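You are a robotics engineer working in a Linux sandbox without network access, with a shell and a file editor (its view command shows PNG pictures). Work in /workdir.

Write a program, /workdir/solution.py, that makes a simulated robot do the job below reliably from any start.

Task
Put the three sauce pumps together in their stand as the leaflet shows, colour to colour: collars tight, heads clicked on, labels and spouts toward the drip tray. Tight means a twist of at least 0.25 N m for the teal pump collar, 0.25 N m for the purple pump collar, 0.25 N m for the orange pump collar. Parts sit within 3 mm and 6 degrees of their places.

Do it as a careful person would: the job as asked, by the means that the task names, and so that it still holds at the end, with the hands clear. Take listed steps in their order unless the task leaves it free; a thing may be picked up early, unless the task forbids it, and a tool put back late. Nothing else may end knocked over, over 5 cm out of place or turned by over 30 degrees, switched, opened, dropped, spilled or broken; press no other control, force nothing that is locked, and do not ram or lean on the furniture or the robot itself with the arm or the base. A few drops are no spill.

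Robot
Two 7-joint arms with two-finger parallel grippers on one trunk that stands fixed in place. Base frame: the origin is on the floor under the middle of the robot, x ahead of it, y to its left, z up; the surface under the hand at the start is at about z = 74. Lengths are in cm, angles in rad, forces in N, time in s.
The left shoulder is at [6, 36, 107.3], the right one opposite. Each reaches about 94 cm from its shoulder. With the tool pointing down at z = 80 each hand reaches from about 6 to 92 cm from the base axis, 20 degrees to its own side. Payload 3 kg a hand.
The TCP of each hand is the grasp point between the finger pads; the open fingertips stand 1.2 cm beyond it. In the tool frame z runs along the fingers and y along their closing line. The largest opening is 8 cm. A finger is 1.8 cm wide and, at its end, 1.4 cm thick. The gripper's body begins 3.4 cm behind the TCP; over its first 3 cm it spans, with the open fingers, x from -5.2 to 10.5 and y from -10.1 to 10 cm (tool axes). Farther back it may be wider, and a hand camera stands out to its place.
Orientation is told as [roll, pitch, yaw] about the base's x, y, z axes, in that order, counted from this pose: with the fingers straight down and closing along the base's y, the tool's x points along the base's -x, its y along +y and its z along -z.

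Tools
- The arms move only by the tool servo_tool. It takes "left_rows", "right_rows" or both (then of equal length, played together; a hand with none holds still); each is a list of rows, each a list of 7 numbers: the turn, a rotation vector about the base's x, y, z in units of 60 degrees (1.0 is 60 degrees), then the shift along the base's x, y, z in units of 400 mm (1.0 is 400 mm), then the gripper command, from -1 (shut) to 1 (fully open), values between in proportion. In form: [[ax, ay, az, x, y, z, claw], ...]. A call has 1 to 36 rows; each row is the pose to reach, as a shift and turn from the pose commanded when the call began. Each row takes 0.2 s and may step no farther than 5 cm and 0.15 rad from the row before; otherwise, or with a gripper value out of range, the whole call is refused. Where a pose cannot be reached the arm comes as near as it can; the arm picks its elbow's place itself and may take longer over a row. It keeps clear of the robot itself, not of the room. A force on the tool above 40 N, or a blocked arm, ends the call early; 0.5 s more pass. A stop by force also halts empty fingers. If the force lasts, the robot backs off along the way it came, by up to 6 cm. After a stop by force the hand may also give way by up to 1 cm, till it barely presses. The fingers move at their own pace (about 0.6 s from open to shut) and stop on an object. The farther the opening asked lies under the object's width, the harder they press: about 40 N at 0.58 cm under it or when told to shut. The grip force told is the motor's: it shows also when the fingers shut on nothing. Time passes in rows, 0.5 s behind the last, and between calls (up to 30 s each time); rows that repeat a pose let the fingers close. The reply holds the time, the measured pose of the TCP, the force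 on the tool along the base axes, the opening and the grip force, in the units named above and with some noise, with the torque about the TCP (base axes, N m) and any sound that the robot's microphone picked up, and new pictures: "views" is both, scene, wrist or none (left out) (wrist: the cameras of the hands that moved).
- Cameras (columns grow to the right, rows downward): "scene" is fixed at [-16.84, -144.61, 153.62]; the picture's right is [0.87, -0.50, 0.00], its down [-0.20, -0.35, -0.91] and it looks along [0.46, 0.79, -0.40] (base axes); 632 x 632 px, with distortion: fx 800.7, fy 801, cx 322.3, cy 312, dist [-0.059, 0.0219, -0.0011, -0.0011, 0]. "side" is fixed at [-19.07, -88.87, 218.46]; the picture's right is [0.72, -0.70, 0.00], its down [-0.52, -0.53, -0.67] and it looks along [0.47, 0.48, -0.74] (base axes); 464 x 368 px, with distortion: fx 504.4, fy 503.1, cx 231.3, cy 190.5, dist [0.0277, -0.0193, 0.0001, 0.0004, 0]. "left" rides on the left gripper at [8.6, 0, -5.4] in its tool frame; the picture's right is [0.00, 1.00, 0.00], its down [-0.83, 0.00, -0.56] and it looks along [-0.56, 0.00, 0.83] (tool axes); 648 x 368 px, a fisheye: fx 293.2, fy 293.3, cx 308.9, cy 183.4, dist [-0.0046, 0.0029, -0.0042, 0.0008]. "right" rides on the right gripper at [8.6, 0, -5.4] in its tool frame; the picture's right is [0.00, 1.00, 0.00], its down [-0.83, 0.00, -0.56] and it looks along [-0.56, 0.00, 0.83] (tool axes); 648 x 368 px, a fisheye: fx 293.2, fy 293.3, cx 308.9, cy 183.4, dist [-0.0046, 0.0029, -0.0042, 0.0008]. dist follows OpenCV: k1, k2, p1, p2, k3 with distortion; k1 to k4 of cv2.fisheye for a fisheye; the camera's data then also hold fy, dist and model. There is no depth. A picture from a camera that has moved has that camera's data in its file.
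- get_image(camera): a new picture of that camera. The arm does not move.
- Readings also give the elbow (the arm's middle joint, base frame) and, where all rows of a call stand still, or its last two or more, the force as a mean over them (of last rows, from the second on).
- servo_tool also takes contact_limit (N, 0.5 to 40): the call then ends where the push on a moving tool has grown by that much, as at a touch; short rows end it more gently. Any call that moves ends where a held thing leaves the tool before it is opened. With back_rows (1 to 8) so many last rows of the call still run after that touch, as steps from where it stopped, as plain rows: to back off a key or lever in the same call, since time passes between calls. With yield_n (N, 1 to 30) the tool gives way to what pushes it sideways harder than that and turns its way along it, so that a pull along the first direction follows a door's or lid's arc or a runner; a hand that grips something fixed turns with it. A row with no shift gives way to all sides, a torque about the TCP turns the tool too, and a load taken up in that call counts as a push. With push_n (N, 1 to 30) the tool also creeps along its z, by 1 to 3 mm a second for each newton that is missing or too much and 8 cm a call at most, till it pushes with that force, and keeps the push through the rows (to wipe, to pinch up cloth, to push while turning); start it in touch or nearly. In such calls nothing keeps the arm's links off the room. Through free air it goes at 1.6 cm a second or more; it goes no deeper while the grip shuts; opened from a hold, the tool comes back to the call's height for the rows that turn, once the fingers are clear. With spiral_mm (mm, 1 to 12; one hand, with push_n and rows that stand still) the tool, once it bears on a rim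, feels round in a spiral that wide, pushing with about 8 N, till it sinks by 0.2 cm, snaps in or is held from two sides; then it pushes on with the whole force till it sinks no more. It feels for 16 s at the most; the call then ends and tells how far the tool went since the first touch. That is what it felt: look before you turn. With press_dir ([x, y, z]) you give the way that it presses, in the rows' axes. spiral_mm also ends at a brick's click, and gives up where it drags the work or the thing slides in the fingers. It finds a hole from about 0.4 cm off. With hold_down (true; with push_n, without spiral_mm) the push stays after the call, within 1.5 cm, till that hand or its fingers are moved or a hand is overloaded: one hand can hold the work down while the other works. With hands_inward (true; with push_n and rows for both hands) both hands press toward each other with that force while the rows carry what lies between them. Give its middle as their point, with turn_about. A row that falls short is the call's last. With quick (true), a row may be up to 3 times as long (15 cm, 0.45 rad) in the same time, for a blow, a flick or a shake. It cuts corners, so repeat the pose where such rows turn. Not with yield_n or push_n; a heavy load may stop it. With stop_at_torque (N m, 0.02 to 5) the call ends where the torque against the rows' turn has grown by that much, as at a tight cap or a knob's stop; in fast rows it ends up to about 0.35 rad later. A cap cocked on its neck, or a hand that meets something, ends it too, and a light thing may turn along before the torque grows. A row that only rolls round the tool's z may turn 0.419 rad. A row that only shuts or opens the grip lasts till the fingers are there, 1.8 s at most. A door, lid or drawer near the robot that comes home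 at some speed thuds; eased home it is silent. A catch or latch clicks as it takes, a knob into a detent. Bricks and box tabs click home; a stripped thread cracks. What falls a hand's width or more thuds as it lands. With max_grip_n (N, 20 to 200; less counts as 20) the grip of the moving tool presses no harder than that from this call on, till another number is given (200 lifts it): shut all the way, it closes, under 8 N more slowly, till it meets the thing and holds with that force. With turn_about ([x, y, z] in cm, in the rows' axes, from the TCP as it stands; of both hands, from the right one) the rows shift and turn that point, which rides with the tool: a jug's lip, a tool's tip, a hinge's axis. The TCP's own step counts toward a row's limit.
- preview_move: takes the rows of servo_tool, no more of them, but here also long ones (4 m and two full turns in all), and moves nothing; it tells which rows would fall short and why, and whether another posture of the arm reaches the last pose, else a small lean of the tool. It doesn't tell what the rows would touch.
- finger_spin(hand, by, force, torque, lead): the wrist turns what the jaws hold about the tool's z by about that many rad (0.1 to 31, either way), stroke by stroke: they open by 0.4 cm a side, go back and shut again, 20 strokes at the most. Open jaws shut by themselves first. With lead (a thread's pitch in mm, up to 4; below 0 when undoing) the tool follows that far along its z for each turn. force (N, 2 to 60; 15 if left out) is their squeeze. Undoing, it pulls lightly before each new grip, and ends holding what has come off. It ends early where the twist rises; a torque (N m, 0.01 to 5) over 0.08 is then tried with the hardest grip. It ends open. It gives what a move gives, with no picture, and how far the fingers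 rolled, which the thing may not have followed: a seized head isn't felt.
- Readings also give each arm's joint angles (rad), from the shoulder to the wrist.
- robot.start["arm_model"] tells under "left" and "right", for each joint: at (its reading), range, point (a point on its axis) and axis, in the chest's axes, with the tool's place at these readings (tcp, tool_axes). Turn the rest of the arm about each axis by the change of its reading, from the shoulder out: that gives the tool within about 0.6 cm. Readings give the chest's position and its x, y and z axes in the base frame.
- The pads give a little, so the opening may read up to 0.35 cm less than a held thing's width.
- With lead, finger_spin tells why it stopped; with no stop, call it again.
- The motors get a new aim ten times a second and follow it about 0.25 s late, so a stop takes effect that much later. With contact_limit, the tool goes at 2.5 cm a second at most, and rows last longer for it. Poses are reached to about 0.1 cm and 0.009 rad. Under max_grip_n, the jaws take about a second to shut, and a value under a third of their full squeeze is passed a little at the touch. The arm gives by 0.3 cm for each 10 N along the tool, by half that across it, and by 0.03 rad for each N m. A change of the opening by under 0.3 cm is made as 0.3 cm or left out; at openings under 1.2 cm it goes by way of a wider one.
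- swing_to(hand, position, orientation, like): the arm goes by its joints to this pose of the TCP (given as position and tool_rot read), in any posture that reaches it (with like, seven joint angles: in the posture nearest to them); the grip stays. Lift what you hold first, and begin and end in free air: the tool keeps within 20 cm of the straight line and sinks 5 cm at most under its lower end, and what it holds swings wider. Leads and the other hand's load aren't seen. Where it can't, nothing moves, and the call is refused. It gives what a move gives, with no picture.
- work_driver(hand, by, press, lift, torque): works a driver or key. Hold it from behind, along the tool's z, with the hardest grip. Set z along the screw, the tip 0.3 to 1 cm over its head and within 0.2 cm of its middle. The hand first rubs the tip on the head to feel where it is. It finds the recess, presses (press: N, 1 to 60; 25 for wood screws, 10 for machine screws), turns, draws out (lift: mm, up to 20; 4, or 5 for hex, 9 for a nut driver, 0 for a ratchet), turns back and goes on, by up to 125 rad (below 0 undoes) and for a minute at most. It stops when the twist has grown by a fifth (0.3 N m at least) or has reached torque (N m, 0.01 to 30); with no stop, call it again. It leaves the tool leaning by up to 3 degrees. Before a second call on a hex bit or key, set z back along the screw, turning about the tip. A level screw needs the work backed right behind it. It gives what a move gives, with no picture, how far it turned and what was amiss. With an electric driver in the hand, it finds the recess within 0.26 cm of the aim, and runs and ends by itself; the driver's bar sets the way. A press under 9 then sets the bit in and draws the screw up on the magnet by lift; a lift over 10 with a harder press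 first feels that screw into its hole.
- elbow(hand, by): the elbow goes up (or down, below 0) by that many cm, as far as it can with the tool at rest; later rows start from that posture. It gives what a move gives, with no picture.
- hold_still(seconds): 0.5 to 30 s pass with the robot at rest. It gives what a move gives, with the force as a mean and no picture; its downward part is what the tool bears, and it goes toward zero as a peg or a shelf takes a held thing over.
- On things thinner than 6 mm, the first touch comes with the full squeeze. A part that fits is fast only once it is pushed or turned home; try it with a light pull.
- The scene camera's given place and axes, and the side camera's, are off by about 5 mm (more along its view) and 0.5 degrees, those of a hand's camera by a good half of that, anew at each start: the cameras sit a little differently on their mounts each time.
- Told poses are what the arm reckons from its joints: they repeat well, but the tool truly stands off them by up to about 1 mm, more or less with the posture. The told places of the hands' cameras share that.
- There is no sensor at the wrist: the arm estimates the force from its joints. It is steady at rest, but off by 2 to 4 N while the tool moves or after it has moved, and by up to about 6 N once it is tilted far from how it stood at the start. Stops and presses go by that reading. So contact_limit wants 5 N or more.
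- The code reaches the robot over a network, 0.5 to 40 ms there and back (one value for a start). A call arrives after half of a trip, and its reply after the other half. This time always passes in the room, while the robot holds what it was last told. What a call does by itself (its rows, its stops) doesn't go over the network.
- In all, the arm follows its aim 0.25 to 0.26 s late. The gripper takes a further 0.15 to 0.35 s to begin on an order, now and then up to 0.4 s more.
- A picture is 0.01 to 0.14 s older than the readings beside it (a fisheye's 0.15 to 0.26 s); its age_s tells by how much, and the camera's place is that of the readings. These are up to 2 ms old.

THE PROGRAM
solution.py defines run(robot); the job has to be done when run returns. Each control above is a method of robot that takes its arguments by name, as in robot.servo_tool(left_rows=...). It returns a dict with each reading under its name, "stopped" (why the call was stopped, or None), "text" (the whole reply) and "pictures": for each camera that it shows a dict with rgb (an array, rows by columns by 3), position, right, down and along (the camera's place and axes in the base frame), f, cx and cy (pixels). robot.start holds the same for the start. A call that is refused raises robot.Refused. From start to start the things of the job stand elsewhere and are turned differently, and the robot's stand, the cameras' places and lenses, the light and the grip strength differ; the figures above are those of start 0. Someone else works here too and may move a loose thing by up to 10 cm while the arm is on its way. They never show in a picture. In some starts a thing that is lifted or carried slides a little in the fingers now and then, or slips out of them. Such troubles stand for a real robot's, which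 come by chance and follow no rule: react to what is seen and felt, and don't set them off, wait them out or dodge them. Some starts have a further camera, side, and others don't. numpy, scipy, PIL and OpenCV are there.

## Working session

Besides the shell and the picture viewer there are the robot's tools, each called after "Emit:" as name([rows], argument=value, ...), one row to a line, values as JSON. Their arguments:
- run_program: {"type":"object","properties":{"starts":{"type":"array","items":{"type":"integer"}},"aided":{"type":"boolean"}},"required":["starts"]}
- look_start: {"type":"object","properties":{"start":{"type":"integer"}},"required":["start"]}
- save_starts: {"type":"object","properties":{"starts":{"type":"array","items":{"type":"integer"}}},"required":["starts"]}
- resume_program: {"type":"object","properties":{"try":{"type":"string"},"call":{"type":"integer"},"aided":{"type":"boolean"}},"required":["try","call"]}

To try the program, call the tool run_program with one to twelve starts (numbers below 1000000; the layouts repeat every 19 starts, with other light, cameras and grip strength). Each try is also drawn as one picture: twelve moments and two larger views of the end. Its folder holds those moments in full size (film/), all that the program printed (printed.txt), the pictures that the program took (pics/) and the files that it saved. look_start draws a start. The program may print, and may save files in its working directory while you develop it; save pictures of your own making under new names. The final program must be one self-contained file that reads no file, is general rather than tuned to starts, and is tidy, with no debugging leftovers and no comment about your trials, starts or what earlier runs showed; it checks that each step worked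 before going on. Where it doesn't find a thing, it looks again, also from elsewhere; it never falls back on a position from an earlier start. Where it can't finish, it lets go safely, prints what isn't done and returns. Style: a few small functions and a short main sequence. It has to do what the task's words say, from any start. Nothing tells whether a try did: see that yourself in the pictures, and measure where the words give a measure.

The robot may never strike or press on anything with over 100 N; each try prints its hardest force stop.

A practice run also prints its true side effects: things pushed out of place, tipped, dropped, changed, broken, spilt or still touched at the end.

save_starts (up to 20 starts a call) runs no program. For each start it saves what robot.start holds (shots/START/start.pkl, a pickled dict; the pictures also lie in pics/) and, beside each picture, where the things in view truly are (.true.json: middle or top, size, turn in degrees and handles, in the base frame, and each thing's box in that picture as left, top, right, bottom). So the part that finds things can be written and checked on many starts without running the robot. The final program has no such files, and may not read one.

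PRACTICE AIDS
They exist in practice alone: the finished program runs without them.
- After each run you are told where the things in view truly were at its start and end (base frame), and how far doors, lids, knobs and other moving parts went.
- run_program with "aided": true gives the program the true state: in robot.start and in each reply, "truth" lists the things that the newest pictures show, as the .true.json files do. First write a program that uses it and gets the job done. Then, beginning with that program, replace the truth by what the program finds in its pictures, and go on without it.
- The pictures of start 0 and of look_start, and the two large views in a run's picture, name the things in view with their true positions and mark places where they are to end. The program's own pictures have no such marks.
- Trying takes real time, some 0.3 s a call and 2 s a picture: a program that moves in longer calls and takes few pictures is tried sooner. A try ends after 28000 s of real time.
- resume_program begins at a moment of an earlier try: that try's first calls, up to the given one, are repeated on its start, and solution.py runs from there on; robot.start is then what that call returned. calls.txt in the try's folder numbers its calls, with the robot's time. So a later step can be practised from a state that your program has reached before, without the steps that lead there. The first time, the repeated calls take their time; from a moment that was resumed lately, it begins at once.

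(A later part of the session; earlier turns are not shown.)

View /workdir/tmp/a.png

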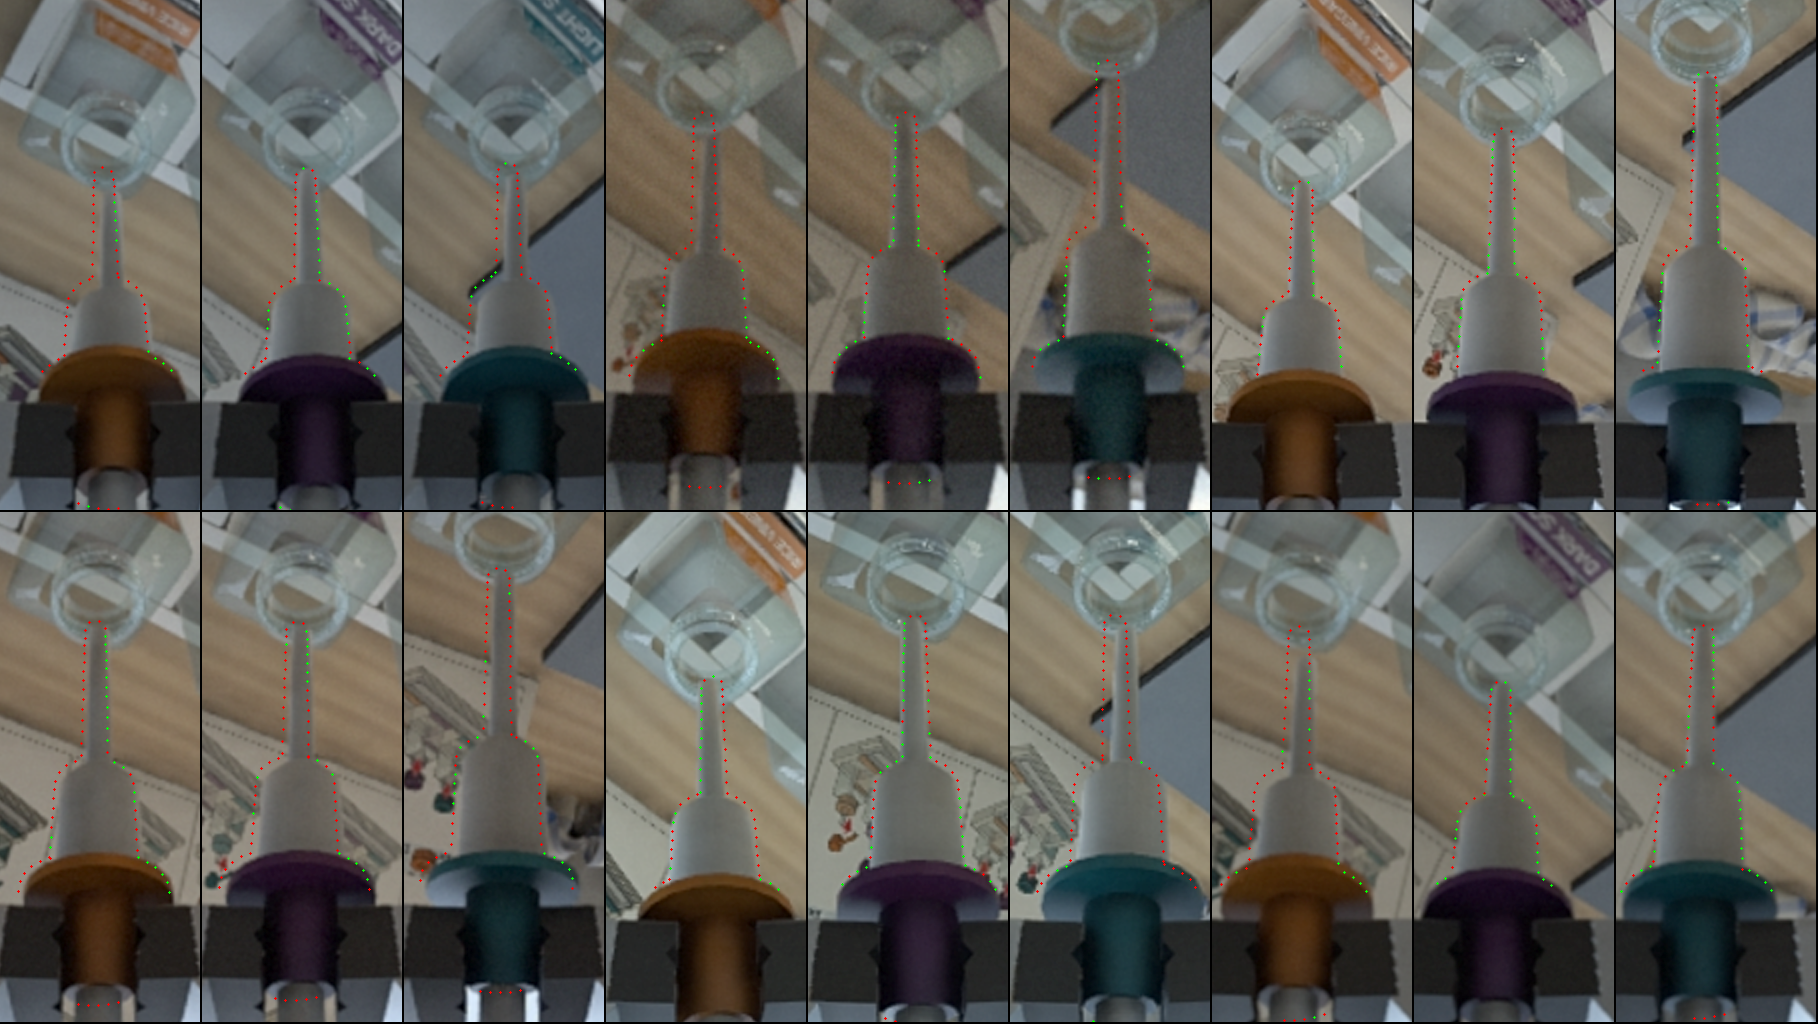

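```bash
cd /workdir && wc -l src/*.py && cat build.sh && cat src/a_geometry.py src/b_vision.py
```

```text
  210 src/a_geometry.py
  194 src/b_vision.py
  153 src/c_search.py
  156 src/d_arm.py
  164 src/e_scene.py
   93 src/f_plan.py
  279 src/g_steps.py
 1249 total
#!/bin/bash
# usage: build.sh [extra files...]  -> solution.py
cd /workdir; cat src/[a-z]_*.py "$@" > solution.py; python -c "import ast;ast.parse(open('solution.py').read())" && wc -l solution.py
"""Assemble three sauce pumps in their stand: tray, bottles, tubes, collars, heads.

Every thing is a set of convex pieces.  Its pose is found by fitting their outline to the pictures of the
hand cameras, and the same pieces keep the hands clear of it.  Lengths are in cm, poses are 4 x 4 matrices.
"""
import itertools
from collections import namedtuple

import cv2
import numpy as np
from scipy import ndimage
from scipy.spatial import ConvexHull
from scipy.spatial.transform import Rotation

TABLE = 74.0
BOARD, RACK_TOP = 1.2, 11.2            # over the table
CRUISE = TABLE + 18.7               # hands and loads travel above this height
CAMERA = np.array([8.6, 0, -5.4])   # in the tool's axes
WRIST_BACK = 20.7                   # from the TCP to the wrist's centre
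TWIST = 0.45                        # N m, well over what counts as tight
POCKET_Y = {'orange': -8.5, 'purple': 0.0, 'teal': 8.5}
COLOURS = tuple(POCKET_Y)
SEAT_Z = {'tray': 1.0, 'bottle': 1.0, 'tube': 11.8, 'collar': 10.4, 'head': 14.5}     # in the leaflet's order
ENTRY = {'tray': 1.7, 'bottle': 2.0, 'tube': 8.8, 'collar': 5.4, 'head': 1.3}         # above the seat, where it first meets it
REST = {'collar': .7, 'head': .87}                                                    # above the seat, till it is fastened
SYMMETRY = {'tray': 180, 'bottle': 360, 'tube': 15, 'collar': 15, 'head': 360}        # degrees


# ---------------------------------------------------------------- poses

def shift(x=0.0, y=0.0, z=0.0):
    pose = np.eye(4)
    pose[:3, 3] = x, y, z
    return pose


def spin(vector):
    pose = np.eye(4)
    pose[:3, :3] = cv2.Rodrigues(np.asarray(vector, float))[0]
    return pose


def turn(axes, *degrees):
    """Turns about the named axes, each about the axis as the turns before have left it."""
    pose = np.eye(4)
    for axis, angle in zip(axes, degrees):
        pose = pose @ spin(np.eye(3)['xyz'.index(axis)] * np.radians(angle))
    return pose


def tool(yaw=0.0, pitch=0.0):
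    """A hand with its fingers down; pitch points them away from the camera's side."""
    return turn('zy', yaw, 180 - pitch)


def inverse(pose):
    return np.linalg.inv(pose)


def carry(pose, points):
    return np.asarray(points) @ pose[:3, :3].T + pose[:3, 3]


def rotvec(matrix):
    return Rotation.from_matrix(matrix[:3, :3]).as_rotvec()


def nudged(pose, step):
    """The pose shifted by step[:3] and turned about its origin by step[3:], in its own axes."""
    return pose @ shift(*step[:3]) @ spin(step[3:6])


def offset(start, end):
    """The step that nudges start to end."""
    between = inverse(start) @ end
    return np.r_[between[:3, 3], rotvec(between)]


def tilt(pose):
    return np.degrees(np.arccos(np.clip(pose[2, 2], -1, 1)))


def heading(pose):
    return np.degrees(np.arctan2(pose[1, 0] - pose[0, 1], pose[0, 0] + pose[1, 1]))


def levelled(pose):
    return shift(*pose[:3, 3]) @ turn('z', heading(pose))


def backed(pose, way):
    """Where a hand is that far before the pose: it comes straight down, and the last 3 cm along its fingers."""
    return shift(z=max(way - 3, 0)) @ pose @ shift(z=-min(way, 3))


def first(pair):
    return pair[0]


def unit(vectors):
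    return vectors / (np.linalg.norm(vectors, axis=-1, keepdims=True) + 1e-12)


def spread(cm, degrees):
    """Expected errors along and about a thing's own axes, as one vector."""
    return np.r_[np.broadcast_to(cm, 3), np.radians(np.broadcast_to(degrees, 3))]


# ---------------------------------------------------------------- shapes
# A thing's origin is the middle of its foot; its label or spout faces -x.

def box(xs, ys, zs):
    return np.array(list(itertools.product(xs, ys, zs)), float)


def ring(z, radius, half_x=0.0, half_y=0.0):
    """A circle, or a rectangle with corners of that radius."""
    angles = np.radians(np.arange(7.5, 360, 15))
    x, y = np.cos(angles), np.sin(angles)
    return np.c_[radius * x + np.sign(x) * max(half_x - radius, 0),
                 radius * y + np.sign(y) * max(half_y - radius, 0), np.full(len(x), z)]


def rod(low, high, radius):
    return np.r_[ring(low, radius), ring(high, radius)]


def pipe(start, end, radius):
    """A rod between two points of the x-z plane."""
    dx, dz = np.subtract(end, start)
    place = shift(start[0], 0, start[1]) @ turn('y', np.degrees(np.arctan2(dx, dz)))
    return carry(place, rod(0, np.hypot(dx, dz), radius))


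BOTTLE = [np.r_[ring(0, .6, 2.3, 2.3), ring(.4, .6, 2.56, 2.56), ring(8.6, .6, 2.56, 2.56), ring(9.2, .6, 2, 2)],
          rod(9.2, 10.8, 1.46)]
LABEL = box([-2.6, -2.58], [-1.87, 1.87], [3.52, 8.0])
BOSS = [rod(0, .2, 1.4), rod(.2, 2, .65)]
STEM = rod(2, 4, .39)
DIP = [rod(-2.7, 0, .85), rod(-8.8, -2.7, .3)]
COLLAR = [rod(0, 2, 1.97)]
HEAD = [rod(0, 1.2, .87), rod(1.2, 2.6, 1.3), pipe((-1, 1.98), (-5.05, 1.85), .38), pipe((-4.9, 1.9), (-5.75, 1.25), .36)]
TRAY = [np.r_[ring(0, .5, 2.35, 11), ring(1.6, .5, 2.35, 11)]]
TRAY_RIM, TRAY_FLOOR = ring(1.52, .45, 2.33, 10.98), ring(.28, .3, 2.09, 10.74)
STAND = [box([-6.9, 6.9], [-12.5, 12.5], [0, 1.4]), box([-1, 6.9], [-12.5, 12.5], [0, 3])]
STAND_TOP = [box([-6.9, -1], [-12.5, 12.5], [1.43]), box([-1], [-12.5, 12.5], [1.43, 3]), box([-1, 6.9], [-12.5, 12.5], [3])]
POCKETS = [box([.35, 5.8], [y - 2.7, y + 2.7], [3]) for y in POCKET_Y.values()]
STAND_LABELS = {c: [box([-1.02, .27], [y - 2.73, y + 2.73], [2.2, 3.02])] for c, y in POCKET_Y.items()}
RACK = [box([-1.7, 1.7], [-12.2, 12.2], [-1, 0]), box([-1.7, 1.7], [-12.2, -11], [-10, 0]),
        box([-1.7, 1.7], [11, 12.2], [-10, 0])]
LEAFLET = [np.r_[box([16.5, 40], [-26, 26], [0]), box([32, 40], [-26, 26], [27])]]
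FINGER = [box([-.9, .9], [0, 1.4], [-.6, 1.2]), np.r_[box([-.9, .9], [0, 1.4], [-.6]), box([-1.05, 1.05], [.3, 2.6], [-2.2, -3.4])]]
PALM = [np.r_[box([-2.1, 2.1], [-10.2, 10.2], [-3.4, -10.3]), box([-3.2, 3.2], [-3, 3], [-8, -10.3])],
        box([-5.2, -2], [-1.6, 1.6], [-4.3, -8]), box([2, 9], [-.6, .6], [-6.2, -9.8]),
        carry(shift(*CAMERA) @ turn('y', -34), box([-1.25, 1.25], [-1.25, 1.25], [0, -2.5]))]
WRIST = [rod(-27, -10.3, 4.7), box([-3.5, 3.5], [-10, 10], [-11, -15.5])]


def fingers(width):
    return [(piece + [0, width / 2, 0]) * [1, side, 1] for piece in FINGER for side in (1, -1)]


class Solid:
    """Convex pieces that tell how far points lie outside them."""

    def __init__(self, pieces):
        self.pieces = pieces
        self.planes = [np.unique(ConvexHull(piece).equations.round(4), axis=0) for piece in pieces]
        self.corners = np.concatenate(pieces)
        self.low, self.high = self.corners.min(0), self.corners.max(0)

    def distance(self, points):
        return np.min([(points @ planes[:, :3].T + planes[:, 3]).max(1) for planes in self.planes], axis=0)

    def lattice(self, step, margin=0.0):
        axes = [np.linspace(a - margin, b + margin, int((b - a + 2 * margin) / step) + 2) for a, b in zip(self.low, self.high)]
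        return box(*axes)


SOLIDS = {kind: Solid(pieces) for kind, pieces in dict(
    stand=STAND, rack=RACK, leaflet=LEAFLET, tray=TRAY, bottle=BOTTLE, tube=BOSS + [STEM] + DIP, collar=COLLAR,
    head=HEAD).items()}


class Thing:
    def __init__(self, kind, colour=None, pose=None):
        self.kind, self.colour, self.pose = kind, colour, pose
        self.solid = SOLIDS[kind]
        self.views = []                 # the pictures that show it where it is now
        self.labelled = False           # whether it is known on which side a bottle's label is
        self.fastened = False           # whether a collar has come tight, or a head has clicked on
        self.seated = False

    def __str__(self):
        return f'{self.colour} {self.kind}' if self.colour else self.kind

    @property
    def middle(self):
        return carry(self.pose, (self.solid.low + self.solid.high) / 2)

    def looks(self, rough=False):
        """Pairs of a picture channel and the pieces whose outline shows in it."""
        if self.kind == 'stand':
            return [('white', STAND_TOP), *STAND_LABELS.items()] if rough else [('grey', STAND_TOP), ('grey', POCKETS)]
        if self.kind == 'tray':
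            return [('lines', [TRAY_RIM]), ('lines', [TRAY_FLOOR])]
        if self.kind == 'bottle':
            return [('glass', BOTTLE)] + ([(self.colour, [LABEL])] if self.colour and not rough else [])
        return [(self.colour, BOSS if self.kind == 'tube' else self.solid.pieces)]


# ---------------------------------------------------------------- pictures

def glassiness(warm, green):
    """A bottle shows by its label, by its green tinge, and by paling the wood behind it."""
    label = cv2.morphologyEx(np.uint8((green < -.045) | (warm > .68)), cv2.MORPH_OPEN, np.ones((2, 2)))
    label = cv2.morphologyEx(label, cv2.MORPH_CLOSE, np.ones((7, 7)))
    veil = np.clip((.39 - warm) / .1, 0, 1)
    tinge = np.clip((green + .015 * warm - .002) / .033, -.5, 1.4) * veil
    pale = cv2.morphologyEx(np.minimum(veil, np.clip((warm - .09) / .08, 0, 1)), cv2.MORPH_OPEN, np.ones((5, 5)))
    return cv2.GaussianBlur(np.where(label, 1, np.minimum(tinge * (1 - pale) + pale, 1.4)), (0, 0), 1.3)


class View:
    """One picture of a hand's fisheye camera."""

    def __init__(self, picture, arm):
        self.arm, self.tool = arm, arm.pose.copy()
        u, _, vt = np.linalg.svd(np.array([picture['right'], picture['down'], picture['along']], float).T)
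        self.told = shift(*picture['position'])
        self.told[:3, :3] = u @ vt
        self.focal = np.array([picture['f'], picture['fy']])
        self.middle = np.array([picture['cx'], picture['cy']])
        self.lens = np.r_[picture['dist'][::-1], 1.0]
        self.rgb = np.asarray(picture['rgb'])
        self.channels = {}
        self.free = self.free_part(arm.width)

    @property
    def pose(self):
        return self.told @ self.arm.mount

    def project(self, points):
        pose = self.pose
        local = (points - pose[:3, 3]) @ pose[:3, :3]
        radius = np.hypot(local[..., 0], local[..., 1]) + 1e-9
        angle = np.minimum(np.arctan2(radius, local[..., 2]), 1.6)
        return local[..., :2] * (angle * np.polyval(self.lens, angle ** 2) / radius)[..., None] * self.focal + self.middle

    def free_part(self, width):
        """1 where the picture shows the room, 0 on the hand itself and outside the lens's circle."""
        free = np.zeros(self.rgb.shape[:2], np.uint8)
        cv2.circle(free, tuple(int(v) for v in self.middle), int(1.07 * self.focal[0]), 1, -1)
        palm = [np.r_[box([-2.2, 2.2], [y, y + 2], [-3.4]), box([-3, 3], [y, y + 2], [-6])] for y in range(-10, 10, 2)]
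        for piece in fingers(width) + palm:
            cv2.fillConvexPoly(free, cv2.convexHull(self.project(carry(self.tool, piece)).astype(np.int32)), 0)
        return cv2.erode(free, np.ones((9, 9), np.uint8), borderValue=0).astype(np.float32)

    def tints(self):
        """Warmth and greenness, freed of the camera's colour cast by way of the wooden table."""
        red, green, blue = cv2.split(np.log(cv2.GaussianBlur(self.rgb.astype(np.float32), (0, 0), .8) + 5))
        warm, greenish = red - blue, green - .6 * red - .4 * blue
        wood = (self.free > 0) & (warm > .25) & (warm < .7) & (abs(greenish) < .1)
        if wood.sum() < 2000:
            return warm, greenish - .02
        return warm - np.median(warm[wood]) + .44, greenish - np.median(greenish[wood])

    def channel(self, name):
        """How much each pixel looks like the named stuff, from 0 to 1."""
        if name not in self.channels:
            warm, green = self.tints()
            logs = np.log(cv2.GaussianBlur(self.rgb.astype(np.float32), (0, 0), .6) + 10)
            if name == 'glass':
                value = glassiness(warm, green)
            elif name == 'white':
                value = np.minimum((.4 - abs(warm)) / .2, (logs.mean(2) - np.median(logs.mean(2)[self.free > 0]) - .1) / .3)
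            elif name == 'lines':
                slope = np.sqrt(sum(cv2.Sobel(logs, -1, k, 1 - k) ** 2 for k in (0, 1)).mean(2)) / 8
                slope = cv2.GaussianBlur(slope, (0, 0), 1)
                value = np.tanh((slope - np.percentile(slope[self.free > 0], 30)) / .16)
            else:
                value = {'teal': np.minimum((green - .02) / .25, (-warm - 1.1 * green + .05) / .15),
                         'purple': (-green - .04) / .26, 'orange': (warm - .5) / .45,
                         'grey': (logs.mean(2) - 2.5) / 3.1}[name]
            self.channels[name] = np.clip(value, 0, 1).astype(np.float32)
        return self.channels[name]

    def sample(self, name, points):
        """The channel's values at these points, and which of them are in sight."""
        pixels = self.project(points).astype(np.float32).reshape(-1, points.shape[-2], 2)
        values, seen = (cv2.remap(image, pixels, None, cv2.INTER_LINEAR).reshape(points.shape[:-1])
                        for image in (self.channel(name), self.free))
        return values, seen > .99


def outline(pieces, pose, view, spacing=5.0):
    """Points on the pieces' common outline as the camera sees it, and the outward step of one pixel at each."""
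    eye = view.pose[:3, 3]
    rays = [carry(pose, piece) - eye for piece in pieces]
    ahead = unit(unit(np.concatenate(rays)).mean(0))
    right = unit(np.cross(ahead, [.36, .48, .8]))
    plane = np.array([right, np.cross(ahead, right)]).T
    hulls = []
    for ray in rays:
        flat = ray @ plane / np.maximum(ray @ ahead, 1e-3)[:, None]
        corners = ray[cv2.convexHull(flat.astype(np.float32), returnPoints=False)[:, 0]]
        following = np.roll(corners, -1, 0)
        hulls.append((corners, following, unit(np.cross(following, corners))))
    points, normals = [], []
    for k, (corners, following, outward) in enumerate(hulls):
        ends = np.r_[0, np.cumsum(np.linalg.norm(unit(following) - unit(corners), axis=1))] * view.focal[0]
        where = np.interp(np.arange(spacing / 2, ends[-1], spacing), ends, np.arange(len(ends)))
        side = where.astype(int)
        ray = corners[side] + (where - side)[:, None] * (following - corners)[side]
        shows = np.ones(len(ray), bool)
        for other in hulls[:k] + hulls[k + 1:]:
            shows &= ((unit(ray) + outward[side] * 1.5 / view.focal[0]) @ other[2].T).max(1) > 0
        points.append(ray[shows])
        normals.append(outward[side][shows])
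    points, normals = np.concatenate(points), np.concatenate(normals)
    return points + eye, normals * np.linalg.norm(points, axis=1, keepdims=True) / view.focal[0]


def faces(pose, view):
    """Whether the camera sees the front of a bottle's label."""
    return unit(carry(inverse(pose), view.pose[:3, 3]) - LABEL.mean(0))[0] < -.2


def edges(looks, pose, view, reach):
    """Outline points, their normals per pixel, how far out the picture's edge lies, and how clear it is."""
    found = []
    steps = np.arange(-reach - 2, reach + 3.0)
    for name, pieces in looks:
        points, normals = outline(pieces, pose, view)
        if not len(points) or pieces[0] is LABEL and not faces(pose, view):
            continue
        values, seen = view.sample(name, points[:, None] + steps[:, None] * normals[:, None])
        if name == 'glass':
            values = ndimage.uniform_filter1d(values, 3, axis=0)
        fall = values[:, :-2] - values[:, 2:]
        fall = {'lines': 1.5 * (values[:, 1:-1] - values.min(1, keepdims=True)), 'grey': np.minimum(abs(fall) * 6, 1.5),
                'glass': fall * 2.5}.get(name, fall * 1.7)
        fall = fall * (seen[:, :-2] & seen[:, 2:])
        best = (fall * np.exp(-(steps[1:-1] / (reach + 1)) ** 2))[:, 1:-1].argmax(1) + 1
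        before, peak, after = (fall[np.arange(len(best)), best + k] for k in (-1, 0, 1))
        fine = np.clip((after - before) / (2 * np.maximum(2 * peak - before - after, 1e-3)), -1, 1)
        keep = seen[:, reach:reach + 5].all(1)
        found.append(np.c_[points, normals / (normals ** 2).sum(1, keepdims=True), steps[best + 1] + fine,
                           np.clip(peak, 0, 1)][keep])
    found = np.concatenate(found or [np.zeros((0, 8))])
    return found[:, :3], found[:, 3:6], found[:, 6], found[:, 7]


def levers(frame, points, normals):
    """How many pixels the outline moves outward for each part of a nudge of that frame."""
    axes = frame[:3, :3]
    return np.c_[normals @ axes, np.cross(points - frame[:3, 3], normals) @ axes]


def robust_step(slopes, misses, weights, known, doubt, scale):
    """Least squares with a prior, in which edges that lie far off count little."""
    step = np.zeros(slopes.shape[1])
    for k in range(3):
        weighted = slopes.T * weights / (1 + ((misses - slopes @ step) / (scale * (2 if k == 0 else 1))) ** 2)
        step = np.linalg.solve(weighted @ slopes + np.diag(doubt ** -2), weighted @ misses + known / doubt ** 2)
    return step


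def fit(looks, pose, views, doubt, reaches=(8, 8, 5, 3, 2, 2), pivot=None, trust=.25, bleed=.25):
    """The pose near the given one whose outline lies best on the pictures' edges.

    The doubt is told in the thing's own axes, or in those of the pivot.
    """
    frame = guess = pose if pivot is None else pivot
    inside = inverse(frame) @ pose
    for reach in reaches:
        points, normals, misses, weights = map(np.concatenate, zip(*(edges(looks, frame @ inside, v, reach) for v in views)))
        slopes = np.c_[levers(frame, points, normals), np.ones(len(points))]
        frame = nudged(frame, robust_step(slopes, misses, trust * weights ** 2, np.r_[offset(frame, guess), 0],
                                          np.r_[doubt, bleed], reach / 2.5))
    return frame @ inside


def support(looks, pose, views):
    """The share of the outline in sight that lies on a clear edge."""
    _, _, misses, weights = map(np.concatenate, zip(*(edges(looks, pose, view, 3) for view in views)))
    return float((np.minimum(weights * 2, 1) * np.exp(-(misses / 2) ** 4)).sum() / (len(misses) + 5))


def calibrate(stand, arm, views):
    """Fit the camera's seat on its mount, together with the stand's place as this arm reckons it."""
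    pose, doubt = stand.pose, np.r_[spread([3, 3, .05], [.1, .1, 5]), spread(.5, .6), .25]
    for reach in (12, 12, 8, 5, 3, 2, 2, 2):
        rows = []
        for view in views:
            points, normals, misses, weights = edges(stand.looks(rough=reach > 3), pose, view, reach)
            rows.append(np.c_[levers(pose, points, normals), -levers(view.pose, points, normals), np.ones(len(points)),
                              misses, weights ** 2 / 4])
        rows = np.concatenate(rows)
        known = np.r_[offset(pose, stand.pose), offset(arm.mount, np.eye(4)), 0]
        step = robust_step(rows[:, :-2], rows[:, -2], rows[:, -1], known, doubt, reach / 2.5)
        pose, arm.mount = nudged(pose, step[:6]), nudged(arm.mount, step[6:12])
    return pose
```

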